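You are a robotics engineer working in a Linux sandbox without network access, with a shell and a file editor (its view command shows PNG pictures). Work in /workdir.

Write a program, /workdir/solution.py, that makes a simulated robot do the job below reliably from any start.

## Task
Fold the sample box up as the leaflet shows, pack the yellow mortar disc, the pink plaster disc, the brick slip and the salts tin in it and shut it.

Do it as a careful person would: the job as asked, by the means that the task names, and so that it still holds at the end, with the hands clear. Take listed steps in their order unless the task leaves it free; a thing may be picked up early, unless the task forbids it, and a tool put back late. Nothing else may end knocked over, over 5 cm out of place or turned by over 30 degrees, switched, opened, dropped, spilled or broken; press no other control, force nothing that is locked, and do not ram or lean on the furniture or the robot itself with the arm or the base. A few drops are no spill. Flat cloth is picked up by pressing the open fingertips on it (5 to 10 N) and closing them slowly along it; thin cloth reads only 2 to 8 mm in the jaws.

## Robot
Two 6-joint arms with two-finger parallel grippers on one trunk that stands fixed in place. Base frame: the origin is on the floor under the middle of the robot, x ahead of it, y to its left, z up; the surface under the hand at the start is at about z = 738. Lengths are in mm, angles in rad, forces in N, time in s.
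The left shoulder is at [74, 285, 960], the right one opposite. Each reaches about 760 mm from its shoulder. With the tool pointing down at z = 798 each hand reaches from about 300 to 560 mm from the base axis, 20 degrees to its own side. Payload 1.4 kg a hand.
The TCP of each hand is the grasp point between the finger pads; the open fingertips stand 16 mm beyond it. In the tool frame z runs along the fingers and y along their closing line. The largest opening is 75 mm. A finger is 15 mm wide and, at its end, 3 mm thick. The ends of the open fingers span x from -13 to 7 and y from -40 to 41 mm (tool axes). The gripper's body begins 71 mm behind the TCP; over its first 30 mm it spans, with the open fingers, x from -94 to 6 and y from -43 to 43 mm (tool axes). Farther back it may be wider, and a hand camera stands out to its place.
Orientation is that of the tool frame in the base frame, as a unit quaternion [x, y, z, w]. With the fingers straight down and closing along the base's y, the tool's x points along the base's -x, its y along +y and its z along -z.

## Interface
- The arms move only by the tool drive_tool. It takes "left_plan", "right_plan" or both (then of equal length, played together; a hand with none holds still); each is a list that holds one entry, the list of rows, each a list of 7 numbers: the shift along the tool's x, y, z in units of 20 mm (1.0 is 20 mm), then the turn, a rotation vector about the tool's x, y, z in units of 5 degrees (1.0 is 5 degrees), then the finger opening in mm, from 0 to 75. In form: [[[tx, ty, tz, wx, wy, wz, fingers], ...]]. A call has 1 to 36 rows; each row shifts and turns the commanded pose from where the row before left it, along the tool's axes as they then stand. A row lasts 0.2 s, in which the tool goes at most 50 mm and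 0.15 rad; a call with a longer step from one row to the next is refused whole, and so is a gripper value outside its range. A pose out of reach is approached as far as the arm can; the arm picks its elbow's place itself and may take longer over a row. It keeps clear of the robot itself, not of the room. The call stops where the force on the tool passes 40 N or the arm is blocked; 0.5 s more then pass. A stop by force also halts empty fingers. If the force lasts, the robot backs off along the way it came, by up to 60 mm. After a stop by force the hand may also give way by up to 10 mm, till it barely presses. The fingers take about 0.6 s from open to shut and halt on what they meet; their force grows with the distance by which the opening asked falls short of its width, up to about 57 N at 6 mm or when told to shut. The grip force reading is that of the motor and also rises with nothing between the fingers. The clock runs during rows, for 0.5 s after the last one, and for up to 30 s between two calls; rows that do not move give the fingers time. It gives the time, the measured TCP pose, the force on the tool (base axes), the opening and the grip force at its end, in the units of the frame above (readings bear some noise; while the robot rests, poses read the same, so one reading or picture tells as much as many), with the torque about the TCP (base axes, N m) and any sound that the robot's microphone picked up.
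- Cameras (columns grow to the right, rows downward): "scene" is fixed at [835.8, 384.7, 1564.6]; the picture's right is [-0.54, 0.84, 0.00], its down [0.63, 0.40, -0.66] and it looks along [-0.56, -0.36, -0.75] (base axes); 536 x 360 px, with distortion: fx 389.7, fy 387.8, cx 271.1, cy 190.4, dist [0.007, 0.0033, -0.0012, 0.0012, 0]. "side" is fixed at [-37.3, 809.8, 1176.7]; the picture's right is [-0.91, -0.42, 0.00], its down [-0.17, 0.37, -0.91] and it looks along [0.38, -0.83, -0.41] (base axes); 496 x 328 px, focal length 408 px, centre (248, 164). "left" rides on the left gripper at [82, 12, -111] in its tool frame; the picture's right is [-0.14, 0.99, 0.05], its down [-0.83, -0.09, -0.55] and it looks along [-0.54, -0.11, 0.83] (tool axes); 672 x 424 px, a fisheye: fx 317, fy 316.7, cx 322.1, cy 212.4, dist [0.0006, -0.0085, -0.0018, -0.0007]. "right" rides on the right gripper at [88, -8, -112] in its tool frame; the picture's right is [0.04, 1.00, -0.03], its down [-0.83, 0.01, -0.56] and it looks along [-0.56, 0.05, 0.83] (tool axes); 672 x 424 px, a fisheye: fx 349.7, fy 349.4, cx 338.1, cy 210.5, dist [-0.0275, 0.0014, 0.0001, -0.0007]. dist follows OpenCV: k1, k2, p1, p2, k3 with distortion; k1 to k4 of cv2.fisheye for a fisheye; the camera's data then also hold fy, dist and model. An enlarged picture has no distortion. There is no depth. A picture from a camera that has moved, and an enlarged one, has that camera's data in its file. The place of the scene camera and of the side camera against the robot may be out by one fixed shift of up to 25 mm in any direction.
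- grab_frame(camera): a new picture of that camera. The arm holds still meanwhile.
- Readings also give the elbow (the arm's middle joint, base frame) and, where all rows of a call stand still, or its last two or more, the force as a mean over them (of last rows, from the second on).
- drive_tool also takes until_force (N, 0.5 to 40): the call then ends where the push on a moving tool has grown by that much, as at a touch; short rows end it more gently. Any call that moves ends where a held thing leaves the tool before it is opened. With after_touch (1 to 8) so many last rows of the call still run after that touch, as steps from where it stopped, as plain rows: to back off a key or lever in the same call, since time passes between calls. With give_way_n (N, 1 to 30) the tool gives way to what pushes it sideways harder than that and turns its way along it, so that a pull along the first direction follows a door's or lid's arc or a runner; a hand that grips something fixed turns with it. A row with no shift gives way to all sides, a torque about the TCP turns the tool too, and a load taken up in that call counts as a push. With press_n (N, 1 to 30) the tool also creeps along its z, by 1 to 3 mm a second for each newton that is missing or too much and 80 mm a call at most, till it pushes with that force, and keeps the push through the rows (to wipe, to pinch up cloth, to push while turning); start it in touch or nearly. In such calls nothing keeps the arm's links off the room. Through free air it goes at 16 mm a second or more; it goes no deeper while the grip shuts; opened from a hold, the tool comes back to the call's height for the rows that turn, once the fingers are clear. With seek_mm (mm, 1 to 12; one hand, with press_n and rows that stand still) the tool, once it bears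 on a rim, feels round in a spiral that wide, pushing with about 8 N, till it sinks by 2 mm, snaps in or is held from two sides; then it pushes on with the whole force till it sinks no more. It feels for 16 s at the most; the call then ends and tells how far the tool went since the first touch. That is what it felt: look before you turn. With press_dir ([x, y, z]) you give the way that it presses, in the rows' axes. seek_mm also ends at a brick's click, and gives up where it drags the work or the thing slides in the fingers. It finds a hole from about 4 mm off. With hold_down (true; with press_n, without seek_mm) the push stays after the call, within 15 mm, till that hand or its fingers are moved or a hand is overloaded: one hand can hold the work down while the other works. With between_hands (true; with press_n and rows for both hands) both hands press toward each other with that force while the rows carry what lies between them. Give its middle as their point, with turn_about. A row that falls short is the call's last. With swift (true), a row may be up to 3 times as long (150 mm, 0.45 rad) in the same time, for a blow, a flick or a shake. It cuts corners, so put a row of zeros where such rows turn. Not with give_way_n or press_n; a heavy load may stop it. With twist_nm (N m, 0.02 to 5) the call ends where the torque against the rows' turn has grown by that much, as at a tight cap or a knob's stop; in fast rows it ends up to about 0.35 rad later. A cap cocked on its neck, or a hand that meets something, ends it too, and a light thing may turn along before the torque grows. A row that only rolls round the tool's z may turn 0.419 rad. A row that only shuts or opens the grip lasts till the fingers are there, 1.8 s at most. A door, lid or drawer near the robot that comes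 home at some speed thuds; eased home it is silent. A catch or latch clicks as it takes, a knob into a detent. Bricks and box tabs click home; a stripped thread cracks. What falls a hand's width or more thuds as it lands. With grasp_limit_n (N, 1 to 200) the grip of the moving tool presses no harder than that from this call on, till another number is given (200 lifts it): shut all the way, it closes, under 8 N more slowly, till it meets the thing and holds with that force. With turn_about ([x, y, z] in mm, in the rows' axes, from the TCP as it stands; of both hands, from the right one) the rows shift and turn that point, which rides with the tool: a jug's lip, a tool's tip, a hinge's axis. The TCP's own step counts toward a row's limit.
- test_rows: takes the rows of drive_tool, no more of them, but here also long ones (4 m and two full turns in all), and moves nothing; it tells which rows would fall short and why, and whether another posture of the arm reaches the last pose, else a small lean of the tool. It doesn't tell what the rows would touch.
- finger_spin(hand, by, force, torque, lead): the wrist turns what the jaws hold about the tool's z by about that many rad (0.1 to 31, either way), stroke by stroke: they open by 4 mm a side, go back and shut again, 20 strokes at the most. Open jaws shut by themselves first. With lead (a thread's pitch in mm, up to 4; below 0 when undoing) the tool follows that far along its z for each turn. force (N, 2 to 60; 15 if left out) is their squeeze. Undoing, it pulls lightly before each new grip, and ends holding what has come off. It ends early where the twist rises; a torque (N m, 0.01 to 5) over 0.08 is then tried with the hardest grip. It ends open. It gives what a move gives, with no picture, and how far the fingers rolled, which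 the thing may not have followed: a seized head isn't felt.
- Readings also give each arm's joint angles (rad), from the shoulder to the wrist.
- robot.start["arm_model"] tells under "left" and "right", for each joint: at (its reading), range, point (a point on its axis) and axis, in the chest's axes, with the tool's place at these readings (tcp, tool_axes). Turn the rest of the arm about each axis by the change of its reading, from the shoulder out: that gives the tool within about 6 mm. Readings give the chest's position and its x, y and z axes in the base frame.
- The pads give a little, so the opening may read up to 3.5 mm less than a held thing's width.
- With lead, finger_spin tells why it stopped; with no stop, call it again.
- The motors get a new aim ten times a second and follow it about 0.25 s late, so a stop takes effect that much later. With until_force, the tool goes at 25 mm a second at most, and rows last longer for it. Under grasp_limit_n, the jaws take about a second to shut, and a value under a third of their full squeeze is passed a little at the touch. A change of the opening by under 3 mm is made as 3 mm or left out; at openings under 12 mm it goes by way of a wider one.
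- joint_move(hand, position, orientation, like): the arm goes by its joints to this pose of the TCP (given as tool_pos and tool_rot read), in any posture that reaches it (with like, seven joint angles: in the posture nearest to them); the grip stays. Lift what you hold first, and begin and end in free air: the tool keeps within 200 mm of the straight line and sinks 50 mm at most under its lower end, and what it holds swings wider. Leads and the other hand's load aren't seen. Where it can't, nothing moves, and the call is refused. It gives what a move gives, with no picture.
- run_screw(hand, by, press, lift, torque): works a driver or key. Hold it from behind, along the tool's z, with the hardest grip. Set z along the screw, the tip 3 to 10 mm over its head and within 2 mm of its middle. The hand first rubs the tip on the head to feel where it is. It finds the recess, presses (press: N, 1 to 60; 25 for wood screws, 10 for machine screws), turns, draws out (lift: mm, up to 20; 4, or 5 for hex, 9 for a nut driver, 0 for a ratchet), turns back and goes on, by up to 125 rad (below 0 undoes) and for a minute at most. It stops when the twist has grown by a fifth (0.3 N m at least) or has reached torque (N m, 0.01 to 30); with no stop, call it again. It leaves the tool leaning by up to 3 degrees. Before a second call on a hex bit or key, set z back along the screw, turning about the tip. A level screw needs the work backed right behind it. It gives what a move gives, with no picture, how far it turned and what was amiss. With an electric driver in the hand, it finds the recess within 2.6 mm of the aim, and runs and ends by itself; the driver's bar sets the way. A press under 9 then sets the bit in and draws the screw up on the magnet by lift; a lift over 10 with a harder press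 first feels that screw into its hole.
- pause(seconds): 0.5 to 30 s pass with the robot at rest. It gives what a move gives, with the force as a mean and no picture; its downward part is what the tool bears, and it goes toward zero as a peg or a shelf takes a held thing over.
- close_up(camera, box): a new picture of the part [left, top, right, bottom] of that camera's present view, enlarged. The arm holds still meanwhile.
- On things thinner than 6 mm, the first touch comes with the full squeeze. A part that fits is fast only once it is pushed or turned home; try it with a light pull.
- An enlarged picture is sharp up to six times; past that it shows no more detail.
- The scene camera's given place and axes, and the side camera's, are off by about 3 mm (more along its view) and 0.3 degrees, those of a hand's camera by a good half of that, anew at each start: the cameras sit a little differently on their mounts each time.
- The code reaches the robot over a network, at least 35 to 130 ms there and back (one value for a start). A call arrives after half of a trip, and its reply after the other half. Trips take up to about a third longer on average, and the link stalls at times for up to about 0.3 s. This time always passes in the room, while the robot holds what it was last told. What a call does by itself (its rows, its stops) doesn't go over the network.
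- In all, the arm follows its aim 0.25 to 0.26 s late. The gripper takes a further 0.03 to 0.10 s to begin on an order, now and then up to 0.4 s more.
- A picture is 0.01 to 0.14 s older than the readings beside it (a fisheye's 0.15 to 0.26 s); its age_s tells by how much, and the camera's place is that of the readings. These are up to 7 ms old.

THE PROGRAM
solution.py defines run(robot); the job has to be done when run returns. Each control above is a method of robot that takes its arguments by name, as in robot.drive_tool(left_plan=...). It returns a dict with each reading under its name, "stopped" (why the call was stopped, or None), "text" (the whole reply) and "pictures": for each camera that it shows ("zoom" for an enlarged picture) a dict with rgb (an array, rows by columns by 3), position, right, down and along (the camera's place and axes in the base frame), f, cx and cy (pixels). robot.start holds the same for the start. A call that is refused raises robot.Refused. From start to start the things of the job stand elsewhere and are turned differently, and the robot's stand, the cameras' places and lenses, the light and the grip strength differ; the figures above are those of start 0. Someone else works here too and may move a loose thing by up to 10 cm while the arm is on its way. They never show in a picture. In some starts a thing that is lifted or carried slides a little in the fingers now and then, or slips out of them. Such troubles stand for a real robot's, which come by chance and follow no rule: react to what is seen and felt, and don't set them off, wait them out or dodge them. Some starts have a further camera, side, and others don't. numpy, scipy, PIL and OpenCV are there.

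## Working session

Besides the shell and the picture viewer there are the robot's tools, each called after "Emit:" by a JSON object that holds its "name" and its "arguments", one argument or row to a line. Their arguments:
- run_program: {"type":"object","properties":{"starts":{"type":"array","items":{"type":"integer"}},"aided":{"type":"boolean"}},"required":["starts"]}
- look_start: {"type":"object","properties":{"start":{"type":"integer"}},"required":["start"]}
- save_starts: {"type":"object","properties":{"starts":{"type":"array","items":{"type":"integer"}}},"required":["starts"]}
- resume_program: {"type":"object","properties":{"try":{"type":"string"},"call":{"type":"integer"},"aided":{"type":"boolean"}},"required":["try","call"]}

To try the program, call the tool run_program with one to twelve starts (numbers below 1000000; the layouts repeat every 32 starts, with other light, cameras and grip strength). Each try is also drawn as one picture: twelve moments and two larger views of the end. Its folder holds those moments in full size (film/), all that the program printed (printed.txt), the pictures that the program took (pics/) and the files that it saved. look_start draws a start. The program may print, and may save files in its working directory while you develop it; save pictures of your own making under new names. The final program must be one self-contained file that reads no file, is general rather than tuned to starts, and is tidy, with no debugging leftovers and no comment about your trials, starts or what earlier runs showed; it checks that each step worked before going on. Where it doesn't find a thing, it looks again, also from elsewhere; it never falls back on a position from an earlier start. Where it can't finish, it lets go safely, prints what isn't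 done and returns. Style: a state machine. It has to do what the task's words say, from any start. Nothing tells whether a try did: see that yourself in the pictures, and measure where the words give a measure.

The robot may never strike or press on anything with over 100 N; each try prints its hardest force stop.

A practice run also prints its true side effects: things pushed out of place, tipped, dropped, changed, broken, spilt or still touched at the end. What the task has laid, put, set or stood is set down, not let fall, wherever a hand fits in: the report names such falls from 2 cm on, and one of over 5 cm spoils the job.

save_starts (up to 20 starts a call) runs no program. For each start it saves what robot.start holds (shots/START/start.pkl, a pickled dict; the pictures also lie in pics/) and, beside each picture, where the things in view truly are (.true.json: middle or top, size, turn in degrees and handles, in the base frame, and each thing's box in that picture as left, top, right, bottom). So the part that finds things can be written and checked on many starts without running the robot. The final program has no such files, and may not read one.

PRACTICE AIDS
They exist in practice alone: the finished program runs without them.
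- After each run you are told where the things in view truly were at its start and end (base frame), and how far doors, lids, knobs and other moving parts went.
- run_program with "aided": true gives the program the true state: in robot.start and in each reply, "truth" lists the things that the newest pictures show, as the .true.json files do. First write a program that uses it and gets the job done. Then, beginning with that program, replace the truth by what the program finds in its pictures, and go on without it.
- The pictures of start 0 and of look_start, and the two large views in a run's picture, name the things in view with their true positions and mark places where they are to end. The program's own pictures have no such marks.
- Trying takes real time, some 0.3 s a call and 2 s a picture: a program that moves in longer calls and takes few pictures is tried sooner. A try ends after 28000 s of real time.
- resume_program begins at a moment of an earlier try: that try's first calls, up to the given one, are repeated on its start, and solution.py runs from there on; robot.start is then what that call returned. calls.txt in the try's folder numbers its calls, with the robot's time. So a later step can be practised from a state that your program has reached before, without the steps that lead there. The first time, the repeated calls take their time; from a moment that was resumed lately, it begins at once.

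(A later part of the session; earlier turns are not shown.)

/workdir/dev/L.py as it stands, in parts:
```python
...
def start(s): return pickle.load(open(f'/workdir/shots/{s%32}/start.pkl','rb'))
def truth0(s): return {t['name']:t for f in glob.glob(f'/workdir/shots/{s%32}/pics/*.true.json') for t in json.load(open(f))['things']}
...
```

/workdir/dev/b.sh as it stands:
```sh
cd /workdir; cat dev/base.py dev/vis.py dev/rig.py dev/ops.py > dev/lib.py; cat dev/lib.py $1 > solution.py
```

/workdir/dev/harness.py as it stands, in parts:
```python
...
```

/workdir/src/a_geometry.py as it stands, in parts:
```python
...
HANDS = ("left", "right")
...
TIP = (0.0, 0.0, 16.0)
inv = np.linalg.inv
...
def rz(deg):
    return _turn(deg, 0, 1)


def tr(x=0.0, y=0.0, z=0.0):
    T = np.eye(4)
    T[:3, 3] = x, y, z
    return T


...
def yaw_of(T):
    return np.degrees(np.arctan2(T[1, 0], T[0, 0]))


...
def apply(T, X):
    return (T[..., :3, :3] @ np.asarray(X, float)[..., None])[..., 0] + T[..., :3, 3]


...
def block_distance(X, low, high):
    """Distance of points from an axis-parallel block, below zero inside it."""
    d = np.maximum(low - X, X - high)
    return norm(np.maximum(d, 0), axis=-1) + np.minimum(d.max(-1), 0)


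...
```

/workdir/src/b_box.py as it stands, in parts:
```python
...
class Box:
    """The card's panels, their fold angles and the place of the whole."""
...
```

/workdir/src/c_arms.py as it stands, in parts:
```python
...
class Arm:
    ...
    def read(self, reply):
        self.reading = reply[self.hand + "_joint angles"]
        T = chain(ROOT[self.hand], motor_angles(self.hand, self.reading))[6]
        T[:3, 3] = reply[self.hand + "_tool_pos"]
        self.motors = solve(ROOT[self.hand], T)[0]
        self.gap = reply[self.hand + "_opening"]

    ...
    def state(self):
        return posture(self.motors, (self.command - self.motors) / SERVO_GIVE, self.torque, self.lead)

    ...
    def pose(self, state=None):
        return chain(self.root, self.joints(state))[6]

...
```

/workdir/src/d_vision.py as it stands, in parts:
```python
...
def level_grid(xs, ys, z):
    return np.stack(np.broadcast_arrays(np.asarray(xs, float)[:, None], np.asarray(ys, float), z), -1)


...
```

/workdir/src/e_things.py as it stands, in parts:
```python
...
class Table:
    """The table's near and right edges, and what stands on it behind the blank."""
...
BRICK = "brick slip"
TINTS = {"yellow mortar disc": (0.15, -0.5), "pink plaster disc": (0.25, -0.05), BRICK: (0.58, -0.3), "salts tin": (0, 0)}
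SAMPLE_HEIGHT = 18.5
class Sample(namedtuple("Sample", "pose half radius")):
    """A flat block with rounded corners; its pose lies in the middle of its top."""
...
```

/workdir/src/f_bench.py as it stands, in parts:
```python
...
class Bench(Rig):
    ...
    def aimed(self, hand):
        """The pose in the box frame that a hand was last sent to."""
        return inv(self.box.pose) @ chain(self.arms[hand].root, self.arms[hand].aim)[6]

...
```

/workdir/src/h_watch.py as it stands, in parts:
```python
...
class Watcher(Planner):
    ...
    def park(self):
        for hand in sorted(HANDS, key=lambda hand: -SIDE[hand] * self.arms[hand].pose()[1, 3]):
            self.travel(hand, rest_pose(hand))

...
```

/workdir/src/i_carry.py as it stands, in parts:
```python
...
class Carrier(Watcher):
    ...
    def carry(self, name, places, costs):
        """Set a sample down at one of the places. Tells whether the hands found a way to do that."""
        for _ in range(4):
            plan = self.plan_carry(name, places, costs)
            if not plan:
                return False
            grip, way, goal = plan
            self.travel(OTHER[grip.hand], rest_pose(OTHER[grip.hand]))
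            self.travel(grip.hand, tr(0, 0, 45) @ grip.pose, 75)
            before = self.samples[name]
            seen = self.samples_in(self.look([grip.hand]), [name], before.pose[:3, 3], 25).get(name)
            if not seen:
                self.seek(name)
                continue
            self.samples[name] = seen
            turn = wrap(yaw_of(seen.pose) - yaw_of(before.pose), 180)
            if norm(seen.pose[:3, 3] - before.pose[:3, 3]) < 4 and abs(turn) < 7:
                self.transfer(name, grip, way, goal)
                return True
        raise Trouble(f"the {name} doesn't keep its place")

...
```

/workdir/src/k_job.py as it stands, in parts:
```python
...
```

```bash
        if arm.gap < 32:
            raise Trouble(f"the {name} slipped out of the fingers")
        self.move({hand: [Way(to_box @ goal, min(75, arm.gap + 11))]}, hold=2, grasp_limit_n=200)
        self.rise(hand)

    def set_aside(self, name, X, radii):
        """Put a sample where it is easy to take, near the table's right edge and clear of the given balls."""
        sample = self.samples[name]
        spots = level_grid(np.arange(180, 640, 25), np.arange(-700, 300, 25), sample.pose[2, 3]).reshape(-1, 3)
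        spots = spots[(self.table.inside(spots) > 55) & (self.table.room(spots) > 80)]
        gaps = [other.distance(spots) - 60 for key, other in self.samples.items() if key != name]
        distance, k = KDTree(X).query(spots, 4)
        spots = spots[np.min(gaps + [(distance - radii[k]).min(1) - 60], 0) > 0]
        costs = ((spots[:, :2] @ self.table.edges[1, :2] - self.table.edges[1, 2]) / 40
                 + abs(norm(spots[:, :2] - ROOT["right"][:2, 3], axis=1) - 350) / 100
                 + norm(spots - sample.pose[:3, 3], axis=1) / 300)
        turns = range(-90, 91, 30)
        places = np.array([tr(*spot) @ rz(yaw_of(sample.pose) + turn) for spot in spots for turn in turns])
        return self.carry(name, places, np.repeat(costs, len(turns)))

    def draw_near(self, name):
        """Slide a sample that the fingers can't take towards a shoulder, with a fingertip on its top."""
        top, options = self.samples[name].pose[:3, 3], []
        for hand, arm in self.arms.items():
            out = top - arm.root[:3, 3]
            bearing = np.degrees(np.arctan2(out[1], out[0]))
            for turn, length, tilt, roll in product((0, -25, 25, -50, 50, -80, 80), (70, 40), range(0, 66, 8), (0, 90, -90)):
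                shift = apply(rz(bearing + turn), (-length, 0, 0))
                start = at(top + 10 * shift / length, tool(bearing, tilt, roll))
                poses = np.array([tr(0, 0, 35) @ start, start, tr(*shift) @ start, tr(*shift + (0, 0, 35)) @ start])
                q, margin = arm.reach(poses)
                if margin.min() > 0:
                    foot = self.samples[name].foot() + shift + (0, 0, 3)
                    with self.without(name):
                        gap = min(self.clearance(hand, q, 0.0, alone=True).min(), self.distance(foot).min() + 3)
                    options.append((min(margin.min(), gap, AMPLE) + length / 30 - abs(turn) / 30 - tilt / 50, hand, poses, shift))
        if not options:
            raise Trouble(f"the {name} is out of reach")
        _, hand, poses, shift = max(options, key=lambda option: option[0])
        self.arrive({hand: Way(poses[0], 0)})
        _, start, end, above = inv(self.box.pose) @ poses
        pull = down(5) + 2.5 * (shift / norm(shift)) @ self.box.pose[:3, :3]
        self.move({hand: [Way(start, 0), Way(start, 0, down(5)), Way(start, 0, pull), Way(end, 0, pull), Way(end), Way(above)]}, step=8)
        self.seek(name)

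    def footprint(self, goal):
        """Balls that cover the table where the box lies, and where it passes on its way to the goal."""
        poses = between(self.box.pose, goal, np.linspace(0, 1, 12), PIVOT)
        X = apply(poses[:, None], self.box.shadow()).reshape(-1, 3)
        return X, np.full(len(X), 5.0)

    def make_room(self, *sweeps):
        """Set aside the samples that lie in the sweeps. Tells whether there were any."""
        X, radii = (np.concatenate(part) for part in zip(*sweeps))
        names = [name for name, sample in self.samples.items()
                 if not self.is_packed(name) and (sample.distance(X) - radii).min() < 8]
        if names and not any([self.set_aside(name, X, radii) for name in names]):
            self.draw_near(names[0])
        return bool(names)

    def is_packed(self, name):
        return name in self.samples and (abs(apply(inv(self.box.pose), self.samples[name].pose[:3, 3])[:2])
                                         < (self.box.a - 15, self.box.b - 15)).all()

    def berths(self, name):
        """Places for a sample near the box's corners, clear of where wings and flap come down, and their costs."""
        box, sample, places, costs = self.box, self.samples[name], [], []
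        for yaw in range(0, 360, 15 if sample.radius else 90):
            reach = sample.radius + (sample.half if yaw % 180 == 0 else sample.half[::-1])
            for sx, sy, ix, iy in product((-1, 1), (-1, 1), (0, 6), (0, 6)):
                middle = np.array([sx, sy]) * ((box.a - 19 - ix, box.b - 20 - iy) - reach) + (0, 5)
                place = box.pose @ tr(*middle, HALF + SAMPLE_HEIGHT) @ rz(yaw)
                foot = sample._replace(pose=place).foot()
                gap = min([other.distance(foot).min() for key, other in self.samples.items() if key != name], default=99)
                if gap > 2:
                    places.append(place)
                    costs.append((ix + iy) / 8 - 0.3 * (sx + sy) + max(0, 8 - gap) / 3 + (reach[1] > reach[0]))
        return np.array(places), np.array(costs)


E
cat > src/j_fold.py <<'E'
# --------------------------------------------------------------------------
# Folding
# --------------------------------------------------------------------------

class Folder(Carrier):
    """Carries out the steps on the card."""

    def take_up(self, step):
        """Bring the box to where a step can be done and both hands to where it begins; gives the plan."""
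        for moves in range(10):
            plan = self.plan(step, content=moves > 5)
            if plan.pose is not self.box.pose:
                self.drag(plan)
            elif not self.make_room(plan.work.sweep, plan.hold.sweep, self.footprint(plan.pose)):
                self.begin(plan)
                return plan
        raise Trouble("the box doesn't come to lie where the hands can work on it")

    def begin(self, plan):
        self.arrive({pick.hand: Way(self.box.pose @ pick.first.pose, pick.first.opening) for pick in (plan.work, plan.hold)})
        self.glance()

    def drag(self, later):
        """Slide the box towards the place of a later plan, as far as the hands can take it in one go."""
        for share in (1, 0.7, 0.45, 0.25):
            pose = between(self.box.pose, later.pose, [share], PIVOT)[0]
            shift = inv(self.box.pose) @ pose
            step = drag_step(self.box, shift)
            packed = [sample for name, sample in self.samples.items() if self.is_packed(name)]
            plan = self.plan_at(step, [[self.fit(choices, 2, packed) for choices in pair] for pair in step], self.box.pose)
            if plan:
                break
        else:
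            raise Trouble("the hands can't slide the box")
        picks = plan.work, plan.hold
        if self.make_room(*(pick.sweep for pick in (*picks, later.work, later.hold)), self.footprint(later.pose)):
            return
        self.begin(plan)
        self.move({p.hand: [Way(tr(0, 0, 10) @ p.how, 0), Way(p.how), Way(p.how, 0, down(12))] for p in picks})
        ways = {}
        for p in picks:
            along = apply(shift @ p.how, TIP) - apply(p.how, TIP)
            force = down(12) + 5 * along / max(norm(along), 20)
            ways[p.hand] = [Way(T @ p.how, 0, force) for T in between(np.eye(4), shift, np.linspace(0, 1, 6), PIVOT)]
            ways[p.hand] += [Way(shift @ p.how, 0, down(8)), Way(shift @ p.how), Way(shift @ p.first.pose)]
        try:
            self.move(ways, step=10)
        finally:
            self.box.pose = pose
        self.observe(reach=40)

    def take_hold(self, hold):
        """Pinch a wall with open fingers, or press the card down with shut ones."""
        if hold.first.opening:
            self.move({hold.hand: [Way(hold.how, 40), Way(hold.how, 0)]}, hold=2, grasp_limit_n=200)
        else:
            self.move({hold.hand: [Way(tr(0, 0, 10) @ hold.how, 0), Way(hold.how), Way(hold.how, 0, down(20))]})
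        if norm(self.where(hold.hand) - apply(hold.how, TIP)) > 12:
            raise Trouble(f"the {hold.hand} hand didn't get to its hold")

    def leave_hold(self, hold):
        self.move({hold.hand: [Way(hold.how, min(hold.first.opening, 30))]}, hold=2)
        self.move({hold.hand: [Way(hold.first.pose)]})

    def pinch_up(self, hand, flange):
        """Lift a flat panel's edge off the table: squeeze the panel against the finger that stands beside its crease."""
        arm, place, wide = self.arms[hand], flange.straddle, flange.wide
        stand, tip = place(wide, -2.5), finger(flange.side, 25)
        self.move({hand: [Way(place(wide, -2.5, 8), wide), Way(stand), Way(stand, wide, down(5)), Way(stand, wide, down(26))]},
                  point=tip, grasp_limit_n=200)
        self.move({hand: [Way(place(flange.span, -2.8), 0, down(26))]}, rows=3, hold=3, point=tip, grasp_limit_n=16)
        gap = arm.gap
        if gap < flange.width - 2:
            raise Trouble("the finger missed the card's edge")
        self.move({hand: [Way(place(gap - tilt / 6, tilt), 0, down(26)) for tilt in (-2, 0, 3, 10, 20, 35)]},
                  step=8, point=finger(flange.side, gap - 15))
        self.move({hand: [Way(place(arm.gap, 35), 0, down(14)), Way(place(75, 35), 75, down(3)), Way(place(75, 20, 6))]},
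                  point=finger(flange.side, 60))
        self.move({hand: [Way(place(75, 0, 8))]}, grasp_limit_n=200)

    def fold_flange(self, name, seconds):
        """Fold a side or a wing right over and hold it there, so that it springs back to upright."""
        plan = self.take_up(flange_step(self.box, name))
        hand, flange = plan.work.hand, plan.work.how
        width, hook = flange.width, flange.hook
        self.take_hold(plan.hold)
        if self.box.angles[name] < 10:
            self.pinch_up(hand, flange)
        else:
            self.move({hand: [flange.hook_at((-width - 8, 0, 65))]})
        self.move({hand: [flange.hook_at((-width - 8, 0, 8)), flange.hook_at((-width - 8, 0, -1), down(2)),
                          flange.hook_at((1 - width, 0, -1), (4, 0, 0))]}, step=8, point=hook, grasp_limit_n=200)
        for _ in range(18):
            x, _, z = apply(inv(flange.crease), self.where(hand, hook))
            flank = 10 if x < -1 else 0
            angle, radius = np.degrees(np.arctan2(z + flank, -x)), np.hypot(z + flank, x)
            if angle > 150:
                break
            radius, turn = radius if flank else np.clip(radius, width - 18, width - 10), ry(angle + 18)
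            force = apply(turn, (np.interp(angle, (22, 62), (5, 0)), 0, 3))
            self.move({hand: [flange.hook_at(apply(turn, (-radius, 0, 0)) + down(flank), force)]}, step=6, point=hook)
        else:
            raise Trouble(f"the {name} doesn't fold over")
        self.move({hand: [flange.push(170, 3), flange.push(175, 14)]}, step=8, point=hook)
        self.call("pause", seconds=seconds)
        self.move({hand: [flange.push(175), flange.push(140), flange.push(100), flange.hook_at((-15, 0, 45)),
                          flange.hook_at((-15, 0, 70))]}, point=hook)
        self.leave_hold(plan.hold)

    def fold_ear(self, name, furthest):
        plan = self.take_up(ear_step(self.box, name))
        hand, ear, start = plan.work.hand, plan.work.how, self.box.angles[name] - 15
        self.take_hold(plan.hold)
        first = ear.push(start, gap=6)
        self.move({hand: [Way(raised(first.pose, self.box.H + 20), 0), first]}, grasp_limit_n=200)
        self.move({hand: [ear.push(angle, 1) for angle in np.arange(start + 15, furthest - 10, 15)] + [ear.push(furthest, 3)]},
                  step=12, hold=10)
        last = ear.push(65)
        self.move({hand: [ear.push(angle) for angle in np.linspace(furthest, 65, 5)] + [Way(raised(last.pose, self.box.H + 20))]})
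        self.leave_hold(plan.hold)

    def roll_front(self):
        """Raise the front wall, roll the inner wall over the ears and press its tabs home. Tells whether they clicked."""
        plan = self.take_up(front_step(self.box))
        hand, front, box = plan.work.hand, plan.work.how, self.box
        hook, H = front.flange.hook, box.H
        self.take_hold(plan.hold)
        if box.angles["front"] < 15:
            self.pinch_up(hand, front.flange)
            self.move({hand: [front.hook_at((0, -box.end - 4, 0)), front.hook_at((0, 6 - box.end, -2)),
                              front.hook_at((0, 2 - box.end, -2), (0, 4, 0))]}, step=4, point=hook)
            for wall, roll in ((5, 20), (15, 32), (30, 32), (50, 30), (65, 25)):
                self.move({hand: [front.lift(wall, roll)]}, step=6, point=hook)
            self.move({hand: [front.hook_at(front.place(*p)) for p in ((1.25, 1.52), (2.05, 1.07), (2.3, 1.8))]}, step=15, point=hook)
        self.move({hand: [front.push_at(front.place(2.3, 1.95)), front.push_at(front.place(2.2, 0.8))]}, point=front.pusher)
        self.move({hand: [front.push_at(front.place(*p)) for p in ((1.43, 0.86), (0.9, 1.34), (0.05, 1.62))]}, step=10, point=front.pusher)
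        self.move({hand: [front.roll(angle) for angle in range(15, 91, 15)]
                   + [front.push_at((0, H - 14 - box.b, z), lean, (0, 1, 0)) for z, lean in ((H - 15, 8), (23, 0))]},
                  step=5, hold=1, point=front.pusher)
        for opening, z, force in ((H - 20, 18, 5), (H - 24, 11, 6), (H - 32, 10, 3), (0, 10, 0)):
            self.move({hand: [front.astride(opening, z, force)]}, rows=3, hold=1, loose=True)
        self.heard = ""
        if self.arms[hand].gap < 12:
            for _ in range(3):
                self.move({hand: [front.astride(0, 10)._replace(opening=22)] * 3 + [front.astride(0, 19)._replace(opening=22)]}, hold=1)
                self.move({hand: [front.astride(0, 19)]}, hold=5, grasp_limit_n=14)
                for force in (15, 25, 33):
                    self.move({hand: [front.astride(0, 17, force)]}, hold=2)
                self.move({hand: [front.astride(0, 12)]})
                if self.heard.count("click") > 1:
                    break
        self.move({hand: [front.astride(0, 12)._replace(opening=55)]}, hold=2, grasp_limit_n=200)
        self.rise(hand)
        self.leave_hold(plan.hold)
        return self.heard.count("click") > 1

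    def crease_back(self):
        """Take the lid by its flap, swing it up so that the back wall's crease breaks in, and fold the flap."""
        plan = self.take_up(back_step(self.box))
        hand, lid = plan.work.hand, plan.work.how
        self.take_hold(plan.hold)
        if self.box.angles["flap"] < 10:
            self.pinch_up(hand, lid.flange)
        self.move({hand: [Way(plan.work.first.pose)]})
        self.move({hand: [Way(raised(lid.pinch(0, 15, 80).pose, 65), 25), lid.pinch(0, 12, 70)._replace(opening=25),
                          lid.pinch(0, 28)._replace(opening=25)]}, step=12)
        self.move({hand: [lid.pinch(0, 34)]}, hold=4, grasp_limit_n=25)
        self.move({hand: [lid.swing(back) for back in np.linspace(0, lid.highest, 10)]}, step=12, hold=10)
        self.move({hand: [lid.swing(back) for back in np.linspace(lid.highest, 0, 10)]}, step=15)
        self.move({hand: [lid.pinch(0, flap) for flap in (45, 60, 80, 100, 120)]}, hold=2)
        self.move({hand: [lid.pinch(0, 90), lid.pinch(0, 65), lid.pinch(0, 65)._replace(opening=30)]}, hold=3, grasp_limit_n=200)
        self.move({hand: [lid.pinch(0, 65, 110)._replace(opening=30)]})
        self.leave_hold(plan.hold)

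    def shut_lid(self):
        """Swing the lid over while the right hand first holds the box and then guides the flap in."""
        plan = self.take_up(shut_step(self.box))
        lid, box = plan.work.how, self.box
        self.take_hold(plan.hold)
        self.move({"left": [lid.behind(12)]}, grasp_limit_n=200)
        self.move({"left": [lid.carry(back) for back in (7, 15, 30, 45, 60, 70)]}, step=12)
        for angles in ((75, 0, 0.35), (92, 0, 0.3), (92, 10, 0.48), (92, 20, 0.63), (90, 8, 0.65)):
            self.move({"left": [lid.push(*angles)]}, step=12)
        self.leave_hold(plan.hold)
        self.move({"right": [Way(tr(0, -70, 0) @ plan.hold.first.pose), stop_at(box, -60, 20), stop_at(box, -20, -14),
                             stop_at(box, -4, -14)]})
        self.move({"left": [lid.push(92, angle, 0.65) for angle in (20, 35, 50, 66)]}, step=12)
        self.move({"right": [stop_at(box, -30, -10), stop_at(box, -55, 10), stop_at(box, -45, 45)]})
        self.move({"right": [stop_at(box, -10, 36), stop_at(box, 3, 32, (0, 2, 1)), stop_at(box, 14, 30, (0, 4, 2))]}, step=6, hold=2)
        for angle, z, force in ((68, 28, 2), (72, 22, 3), (76, 18, 4), (80, 18, 5), (82, 18, 6)):
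            self.move({"left": [lid.push(91, angle, 0.65, (0, -2, -force))], "right": [stop_at(box, 13, z, (0, 2.5, 1.5))]}, step=5)
        self.move({"right": [stop_at(box, -40, 25), stop_at(box, -70, 40)]})
        self.move({"left": [lid.push(91, 90, 0.65, (0, -2, -6)), lid.push(92, 90, 0.65, (0, -2, -12))]}, step=6, hold=3)
        self.rise("left")


E
cat > src/k_job.py <<'E'
# --------------------------------------------------------------------------
# The state machine
# --------------------------------------------------------------------------

class GiveUp(Exception):
    """A step has been tried too often."""


class Job(Folder):
    """Each state looks at what is still to be done, does one thing of it and names the next state."""

    def __init__(self, robot):
        super().__init__(robot)
        self.tries = Counter()
        self.state = "survey"
        self.unsure = []

    def attempt(self, what, limit=4, panels=()):
        """Count one more try; the panels are those whose angles it may change."""
        self.tries[what] += 1
        self.unsure = list(panels)
        if self.tries[what] > limit:
            raise GiveUp(f"{what} failed {limit} times")
        return self.tries[what]

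    def survey(self):
        self.attempt("finding the box")
        self.find_all()
        return "sides"

    def flanges(self, names, least):
        for name in names:
            if self.box.angles[name] < least:
                self.fold_flange(name, 10 * min(3, self.attempt("folding the " + name, 5, self.box.family(name))))
                self.observe(self.unsure)
                return True
        return False

    def sides(self):
        return "sides" if self.flanges(("sideL", "sideR"), 86) else "ears"

    def ears(self):
        for name in ("back earL", "back earR", "front earL", "front earR"):
            if self.box.angles[name] < 80:
                self.fold_ear(name, 160 + 5 * self.attempt("folding the " + name, 4, self.box.family(self.box.panels[name].parent)))
                self.observe(self.unsure)
                return "ears"
        return "front"

    def front(self):
        self.attempt("locking the front wall", 4, self.box.family("front"))
        locked = self.roll_front()
        if locked:
            self.box.angles.update(front=90, top=85, inner=95)
        self.observe(() if locked else self.unsure)
        return "back" if locked else "front"

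    def back(self):
        self.attempt("creasing the back wall", 4, ("back", "lid", "flap"))
        self.crease_back()
        self.observe(self.unsure)
        return "wings"

    def wings(self):
        return "wings" if self.flanges(("wingL", "wingR"), 86) else "line_up"

    def line_up(self):
        self.attempt("placing the box", 8)
        plan = self.plan(shut_step(self.box), content=self.tries["placing the box"] > 4)
        if plan.pose is self.box.pose:
            return "pack"
        self.drag(plan)
        return "line_up"

    def pack(self):
        loose = [name for name in sorted(TINTS, key=BRICK.__ne__) if not self.is_packed(name)]
        if not loose:
            return "shut"
        self.attempt("packing", 16)
        for name in loose:
            if name not in self.samples:
                self.seek(name)
            if self.carry(name, *self.berths(name)):
                self.observe()
                return "pack"
        if not any(self.set_aside(name, *self.footprint(self.box.pose)) for name in loose):
            self.draw_near(loose[0])
        return "pack"

    def shut(self):
        self.attempt("shutting the lid", 3, ("back", "lid", "flap"))
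        self.shut_lid()
        self.box.angles.update(back=90, lid=90, flap=90)
        self.observe(self.unsure)
        return "finish"

    def finish(self):
        self.park()
        return "done"

    def recover(self):
        for hand in HANDS:
            self.let_go(hand)
        if self.box:
            self.observe(self.unsure, 40)

    def advance(self):
        try:
            self.state = getattr(self, self.state)()
        except Trouble as trouble:
            print(f"{self.state}: {trouble}")
            self.recover()


def run(robot):
    job = Job(robot)
    while job.state != "done":
        job.advance()
E
python3 - <<'E'
import re
def sub(f,a,b,n=1):
    s=open(f).read();assert a in s,(f,a);open(f,'w').write(s.replace(a,b) if n==0 else s.replace(a,b,n))
A='/workdir/src/'
sub(A+'a_geometry.py','from collections import namedtuple\n','from collections import Counter, namedtuple\nfrom contextlib import contextmanager\nfrom itertools import product\n')
sub(A+'b_box.py','HALF = 1.5\n','HALF = 1.5\nPIVOT = (0.0, 80.0, 0.0)\n')
sub(A+'b_box.py','    def hides(','''    def shadow(self):
        """Points on the table under the panels' outlines, in the box frame."""
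        shares = np.linspace(0, 1, 8)[:, None, None]
        corners = [apply(T, np.pad(self.panels[name].outline, ((0, 0), (0, 1)))) for name, T in self.frames().items()]
        points = np.vstack([(shares * X + (1 - shares) * np.roll(X, 1, 0)).reshape(-1, 3) for X in corners]) * (1, 1, 0)
        return points[np.unique(np.round(points / 12), axis=0, return_index=True)[1]]

    def hides(''')
sub(A+'e_things.py','''def find_samples(views, names, low, high, z, cell=1.6):
    """Those of the named samples that the pictures show between two corners, with their tops at height z."""
    grid = level_grid(np.arange(low[0] - 50, high[0] + 50, cell), np.arange(low[1] - 50, high[1] + 50, cell), z)''','''def find_samples(views, names, low, high, table, cell=1.6):
    """Those of the named samples that the pictures show on the table between two corners."""
    grid = level_grid(np.arange(low[0] - 50, high[0] + 50, cell), np.arange(low[1] - 50, high[1] + 50, cell),
                      table.z + SAMPLE_HEIGHT)''')
sub(A+'e_things.py','    found = {}\n','    within &= (table.inside(grid) > 0) & (table.room(grid) > 10)\n    found = {}\n')
sub(A+'e_things.py',';SC[name]=best','')
sub(A+'e_things.py','SC={}\n','\n')
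sub(A+'e_things.py','best = 0.42','best = 0.48')
sub(A+'e_things.py','''turn * normals

''','''turn * normals

    def foot(self):
        """Points round the bottom, in the base frame."""
        points = self.outline()[0]
        return self.pose[:3, 3] + np.c_[points.real, points.imag, np.full(len(points), -SAMPLE_HEIGHT)]

''')
s=open(A+'f_bench.py').read()
i=s.index('    def clearance(');j=s.index('    def route(')
s=s[:i]+'''    def distance(self, X, skip=()):
        """How far points are from the card and from the samples."""
        gaps = [sample.distance(X) for sample in self.samples.values()]
        return np.min(gaps + [self.box.distance(apply(inv(self.box.pose), X), skip=skip)], 0)

    def clearance(self, hand, q, opening, alone=False, fingers=0):
        """The gap between an arm, in each of the given postures, and everything else.

        The other arm may be left out, and the fingers may come so much nearer to what they reach down to.
        """
        X, radii = arm_balls(self.arms[hand].root, q, opening)
        gap = X[..., 2] - TABLE_HEIGHT - 60
        if self.box:
            gap = np.minimum(X[..., 2] - self.table.z + fingers * (np.arange(len(radii)) < FINGER_BALLS),
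                             self.distance(X, self.box.flat() if fingers else ()))
        gap = np.minimum((gap - radii).min(-1), self.leeway(X, radii))
        return gap if alone else np.minimum(gap, ball_gap((X, radii), self.arms[OTHER[hand]].balls()) - 3)

    @contextmanager
    def without(self, name):
        """For a while, a sample doesn't count as being in the way."""
        sample = self.samples.pop(name)
        try:
            yield
        finally:
            self.samples[name] = sample

'''+s[j:]
s=s.replace('''    def aimed(self, hand):''','''    def rise(self, hand):
        """Take the force off and lift the fingers straight up, above the walls or as far as the arm reaches."""
        here = self.aimed(hand)
        top = max(self.box.H + 25, apply(here, TIP)[2] + 40)
        poses = between(here, raised(here, top), np.linspace(0, 1, 5))
        margins = self.arms[hand].reach(self.box.pose @ poses)[1]
        self.move({hand: [Way(here)] + [Way(T) for T, margin in zip(poses[1:], margins[1:]) if margin > -1]})

    def let_go(self, hand):
        """Give up whatever a hand presses or holds, and lift it."""
        arm = self.arms[hand]
        if self.box:
            opening = min(75, arm.gap + 15) if arm.gap > arm.opening + 1 else arm.opening
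            self.move({hand: [Way(inv(self.box.pose) @ arm.pose(), opening)]}, hold=2, grasp_limit_n=200)
            self.rise(hand)

    def aimed(self, hand):''')
open(A+'f_bench.py','w').write(s)
sub(A+'b_box.py','d = np.inf\n','d = np.full(np.shape(X)[:-1], np.inf)\n')
sub(A+'g_plans.py','def plan(self, step):','def plan(self, step, content=False):')
sub(A+'g_plans.py','if best and best.worth > 1.5:','if best and (content or best.worth > 1.5):')
sub(A+'c_arms.py','''    def play(self, tracks, **options):
        """Drive the arms through tracks of equal length."""''','''    def play(self, tracks, loose=False, **options):
        """Drive the arms through tracks of equal length; if loose, the card may slip out of the fingers meanwhile."""''')
sub(A+'c_arms.py','''            if fault:
                for arm in self.arms.values():
                    arm.forget()
                raise Trouble(fault)''','''            if fault:
                aims = {hand: (arm.aim, arm.opening, arm.torque) for hand, arm in self.arms.items()}
                for arm in self.arms.values():
                    arm.forget()
                if not (loose and "held thing left" in fault):
                    raise Trouble(fault)
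                self.play({hand: Track(*(np.array([part] * 3) for part in aim)) for hand, aim in aims.items()})''')
E
cat > dev/harness.py <<'E'

# ---- dev harness
import pickle,time,traceback,os,sys
np.set_printoptions(precision=1,suppress=True,linewidth=250)
NAMES={'left side':'sideL','right side':'sideR','left front ear':'front earL','right front ear':'front earR','left back ear':'back earL','right back ear':'back earR','front wall':'front','wall top':'top','inner wall':'inner','back wall':'back','lid':'lid','lid flap':'flap','left lid wing':'wingL','right lid wing':'wingR'}
def short(n): return n.replace('front ear','fe').replace('back ear','be')
def freeze(o):
    if isinstance(o,tuple) and hasattr(o,'_fields'): return ('@nt',type(o).__name__,[freeze(x) for x in o])
    if isinstance(o,(Arm,Box,Table)): return ('@ob',type(o).__name__,freeze(o.__dict__))
    if type(o) is dict: return {k:freeze(v) for k,v in o.items()}
    return o
def thaw(o):
    if type(o) is tuple and len(o)==3 and isinstance(o[0],str) and o[0]=='@nt': return globals()[o[1]](*[thaw(x) for x in o[2]])
    if type(o) is tuple and len(o)==3 and isinstance(o[0],str) and o[0]=='@ob':
        c=globals()[o[1]];d=thaw(o[2])
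        if c is Box: x=Box(d['size'],d['pose']);x.angles=dict(d['angles']);return x
        x=c.__new__(c);x.__dict__.update(d);return x
    if type(o) is dict: return {k:thaw(v) for k,v in o.items()}
    return o
class Debug(Job):
    n=0;G=None
    def setup(s): s.truth={};s.ang={};s.shown={};s.fresh=set()
    def call(s,name,**kw):
        r=Job.call(s,name,**kw);s.n+=1
        for t in r.get('truth',[]):
            s.truth[t['name']]=t
            if t['name'][11:] in NAMES: s.ang[NAMES[t['name'][11:]]]=t['now'];s.fresh.add(NAMES[t['name'][11:]])
            else: s.fresh.add(t['name'])
        if r.get('heard'): s.log('heard',r['heard'])
        s.clock=r.get('clock',getattr(s,'clock',0));return r
    def log(s,*a): print(s.n,*a,file=LOG,flush=True)
    def tpose(s):
        t=s.truth['sample box'];c=np.array(t['centre']);yaw=t['yaw']
        return tr(*c)@rz(yaw)
    def changes(s):
        d=' '.join(f'{short(k)}={v:.0f}' for k,v in s.ang.items() if abs(v-s.shown.get(k,0))>1.5);s.shown.update({k:v for k,v in s.ang.items() if abs(v-s.shown.get(k,0))>1.5})
        if s.G is not None:
            E=inv(s.box.pose)@s.G@s.tpose();e=np.r_[E[:2,3],yaw_of(E)]
            if abs(e).max()>3: d+=f' box{e.round()}'
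            if s.truth['sample box']['tilt']>2: d+=f" tilt{s.truth['sample box']['tilt']}"
        return d
    def move(s,ways,**kw):
        try: Job.move(s,ways,**kw)
        finally:
            f=sys._getframe(1)
            if f.f_code.co_name in WATCH:
                for h in ([*ways][:1] if not CAMS else CAMS): s.call('grab_frame',camera=h)
            s.log(f' {f.f_code.co_name}+{f.f_lineno-f.f_code.co_firstlineno}',*[f'{h[0]}{s.where(h,kw.get("point",TIP)).round().astype(int)} e{(s.where(h)-apply(s.aimed(h),TIP)).round().astype(int)} o{s.arms[h].gap:.0f}' for h in ways],s.changes())
    def plan(s,step,**kw):
        t=time.time();p=Job.plan(s,step,**kw);s.log(f'plan {p.worth:.1f} {p.work.hand}',p.pose[:2,3].round(),round(yaw_of(p.pose)),'here' if p.pose is s.box.pose else 'MOVE',f'{time.time()-t:.0f}s');return p
    def find_all(s):
        Job.find_all(s)
        s.log('size',s.box.size,s.box.pose[:3,3],round(yaw_of(s.box.pose)),{k[:5]:v.pose[:2,3].round() for k,v in s.samples.items()})
        if 'sample box' in s.truth: s.G=s.box.pose@inv(s.tpose())
    def look(s,hands=HANDS):
        s.call('pause',seconds=0.5);s.fresh=set()
        return [View(s.call('grab_frame',camera=h)['pictures'][h],h,s.arms) for h in hands]
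    def keep(s,kind,views,**kw):
        V=[{**{k:v.__dict__[k] for k in ('state','lens','bracket')},'arm':v.arm.hand,'rgb':cv2.imencode('.jpg',v.rgb,[1,97])[1],'blocked':cv2.imencode('.png',v.blocked)[1]} for v in views]
        pickle.dump(dict(kind=kind,n=s.n,views=V,arms=freeze(s.arms),box=freeze(s.box),samples=freeze(s.samples),ang=dict(s.ang),fresh=set(s.fresh),G=s.G,truth=dict(s.truth),**kw),DATA);DATA.flush()
    def track(s,views,names,reach):
        s.keep('track',views,names=names,reach=reach)
        if CHEAT:
            P=s.G@s.tpose();s.box.pose=tr(*P[:2,3],s.box.pose[2,3])@rz(yaw_of(P));s.box.angles.update({k:v for k,v in s.ang.items() if k in s.fresh});ok=True
        else: ok=Job.track(s,views,names,reach)
        s.log('track' if ok else 'LOST',s.box.pose[:2,3].round(),round(yaw_of(s.box.pose)),*[f'{short(k)}:{v:.0f}'+(f'/{s.ang[k]:.0f}' if k in s.fresh else '') for k,v in s.box.angles.items() if k in names or k in s.fresh and abs(v-s.ang[k])>6],'|',s.changes())
        return ok
    def samples_in(s,views,names,middle,reach):
        if len(views)<5: s.keep('samples',views,names=list(names),middle=middle,reach=reach)
        f=Job.samples_in(s,views,names,middle,reach)
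        s.log('samples',*[f"{k[:5]} {f[k].pose[:2,3].round() if k in f else None}"+(f"/{apply(s.G,s.truth[k]['centre'])[:2].round()}" if k in s.truth and s.G is not None else '') for k in names]);return f
def run(robot):
    global LOG,DATA
    LOG=open('log.txt','w');DATA=open('data.pkl','wb');S={};j=Debug(robot);j.setup();t0=time.time()
    if RESUME:
        j.__dict__.update(thaw(pickle.loads(pickle.load(open(f'/workdir/runs/{RESUME[0]}/snap.pkl','rb'))[RESUME[1]])));j.tries=Counter()
    try:
        while j.state not in ('done',*UNTIL) and time.time()-t0<LIMIT:
            S[j.n]=pickle.dumps(freeze({k:v for k,v in j.__dict__.items() if k!='robot'}));pickle.dump(S,open('snap.pkl','wb'))
            j.log(f'=== {j.state} t={getattr(j,"clock",0):.0f} real={time.time()-t0:.0f}');j.advance()
    except Exception: print(traceback.format_exc()[-500:])
    print(j.n,j.state,f'real={time.time()-t0:.0f}',dict((k[-12:],v) for k,v in j.tries.items() if v>1))
_print=print
def print(*a,**k):
    _print(*a,**k)
    if 'file' not in k: _print('!!',*a,file=LOG,flush=True)
E
cat > b.sh <<'E'
#!/bin/bash
# usage: b.sh "python settings"
cd /workdir; cat src/*.py dev/harness.py > solution.py
echo "RESUME=None;UNTIL=();WATCH=();CAMS=();CHEAT=False;LIMIT=5000;$1" >> solution.py
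E
chmod +x b.sh; ./b.sh "CHEAT=True"; python3 -m pyflakes solution.py 2>&1 | head; python3 -c "import ast;ast.parse(open('/workdir/solution.py').read())"
```

```text
python3.13: No module named pyflakes
```

```bash
cd /workdir && cat > dev/dry2.py <<'E'
exec(open('/workdir/dev/L.py').read());exec(open('/workdir/dev/harness.py').read().split('class Debug')[0])
import traceback
REST={'side':95,'front ear':88,'back ear':88,'wing':97,'back':28,'lid':-30,'flap':55}
class Fake:
    class Refused(Exception): pass
    def __init__(s,n): s.start=start(n)
class Dry(Job):
    rows=0;calls=0;pics=0
    def call(s,name,**kw): s.calls+=1;return {'stopped':None}
    def play(s,tracks,**kw):
        Job.play(s,tracks,**kw);f=sys._getframe(2).f_code.co_name;s.heard+='click click';s.rows+=len([*tracks.values()][0].joints)
        for h in tracks:
            a=s.arms[h];a.motors=a.aim-a.zero;a.gap=a.opening or {'pinch_up':60,'transfer':48,'roll_front':9}.get(f,0)
    def look(s,hands=HANDS): s.pics+=len(hands);return []
    def track(s,v,names,reach):
        for n in names:
            w=[*s.tries][-1]
            if n in w or 'creasing' in w: s.box.angles[n]=REST.get(n.rstrip('LR'),90)
            elif 'ear' in n and 'side' in w: s.box.angles[n]=-38
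        return True
    def samples_in(s,v,names,m,r): return {n:s.samples[n] for n in names}
    def drag(s,p): s.out.append(f'D{p.pose[0,3]:.0f},{p.pose[1,3]:.0f},{yaw_of(p.pose):.0f}');Job.drag(s,p)
    def transfer(s,n,g,w,goal): s.out.append(n[:2]+g.hand[0]+f'{np.degrees(np.arccos(-g.pose[2,2])):.0f}');Job.transfer(s,n,g,w,goal)
    def draw_near(s,n):
        s.out.append('RAKE'+n[:2]);Job.draw_near(s,n)
    def seek(s,n):
        h=min(HANDS,key=lambda h:s.aimed(h)[2,3]);p=apply(s.box.pose@s.aimed(h),TIP);S=s.samples[n];P=S.pose.copy();P[:2,3]=p[:2];s.samples[n]=S._replace(pose=P)
    def find_all(s):
        s.park();T=truth0(s.no);b=T['sample box'];k=b['size'][0]/193
        s.box=Box([b['size'][0],b['size'][1],53*k,9,2.5],tr(*b['centre'])@rz(b['yaw']))
        tb=Table.__new__(Table);tb.z=b['centre'][2]-1.5;tb.edges=np.array([[1,0,195.],[0,1,-560.]]);l=T.get('leaflet',{'centre':[720,150,0],'yaw':0,'size':[193,420]})
        Y=apply(inv(tr(*l['centre'][:2])@rz(l['yaw'])),level_grid(tb.XS,tb.YS,0.));h=np.array(l['size'][:2])/2;tb.free=np.maximum(block_distance(Y[...,:2],-h,h),0);s.table=tb
        for n in TINTS:
            t=T[n];s.samples[n]=Sample(tr(*t['centre'][:2],tb.z+SAMPLE_HEIGHT)@rz(t['yaw']*(n==BRICK)),np.array(t['size'][:2])/2*(n==BRICK),t['size'][0]/2*(n!=BRICK))
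        f=glob.glob(f'/workdir/runs/*_start{s.no}/table.pkl')
for n in sys.argv[1:]:
    j=Dry(Fake(int(n)));j.no=int(n);j.out=[];t=time.time()
    try:
        while j.state!='done': j.out.append(j.state[:2].upper());j.state=getattr(j,j.state)()
    except Exception as e: print(repr(e),[f'{f.name}:{f.lineno}' for f in traceback.extract_tb(e.__traceback__)][1:])
    print(n,f'{time.time()-t:.0f}s rows{j.rows} calls{j.calls} pics{j.pics}',*j.out,flush=True)
E
(timeout 550 python3 dev/dry2.py 0 1 > /tmp/a.txt 2>&1 &  timeout 550 python3 dev/dry2.py 3 10 > /tmp/b.txt 2>&1; wait); cat /tmp/a.txt /tmp/b.txt
```

```text
Trouble('the left arm would pass a joint limit') ['back:60', 'crease_back:165', 'move:141', 'play:11', 'play:108']
0 25s rows1512 calls174 pics51 SU SI pir0 SI D355,75,0 SI EA D460,75,0 EA D385,75,0 EA D460,75,0 EA D385,75,0 EA FR BA
Trouble('the left arm would pass a joint limit') ['back:60', 'crease_back:165', 'move:141', 'play:11', 'play:108']
1 94s rows1828 calls200 pics57 SU SI D400,175,0 brr10 D400,175,0 SI D370,125,0 sar0 D370,125,0 SI EA D460,125,0 EA D355,125,0 EA D460,75,0 pir0 D460,75,0 EA D385,75,0 EA FR BA
Trouble("the right hand didn't get to its hold") ['ears:45', 'fold_ear:113', 'take_hold:59']
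3 63s rows916 calls99 pics31 SU SI D415,225,0 brr10 D415,225,0 SI D355,225,0 SI EA D460,225,0 EA D340,225,0
Trouble('the right hand finds no clear way') ['pack:87', 'draw_near:25', 'draw_near:141', 'arrive:27', 'travel:109', 'route:99']
10 70s rows2870 calls317 pics88 SU SI sar0 SI D355,175,10 brr30 D355,175,10 SI EA D460,150,0 EA D370,175,0 EA D460,150,0 EA D370,150,0 EA FR D370,100,0 pir0 D370,100,0 BA D370,50,0 WI D460,-50,0 WI D430,-75,10 WI LI PA brr0 PA pir10 PA sar10 PA RAKEye
```

```bash
cd /workdir && sed -n 165p src/j_fold.py; ./b.sh "CHEAT=True;UNTIL=('back',);WATCH=('pinch_up',)"
```

```text
        self.move({hand: [Way(raised(lid.pinch(0, 15, 80).pose, 65), 25), lid.pinch(0, 12, 70)._replace(opening=25),
```

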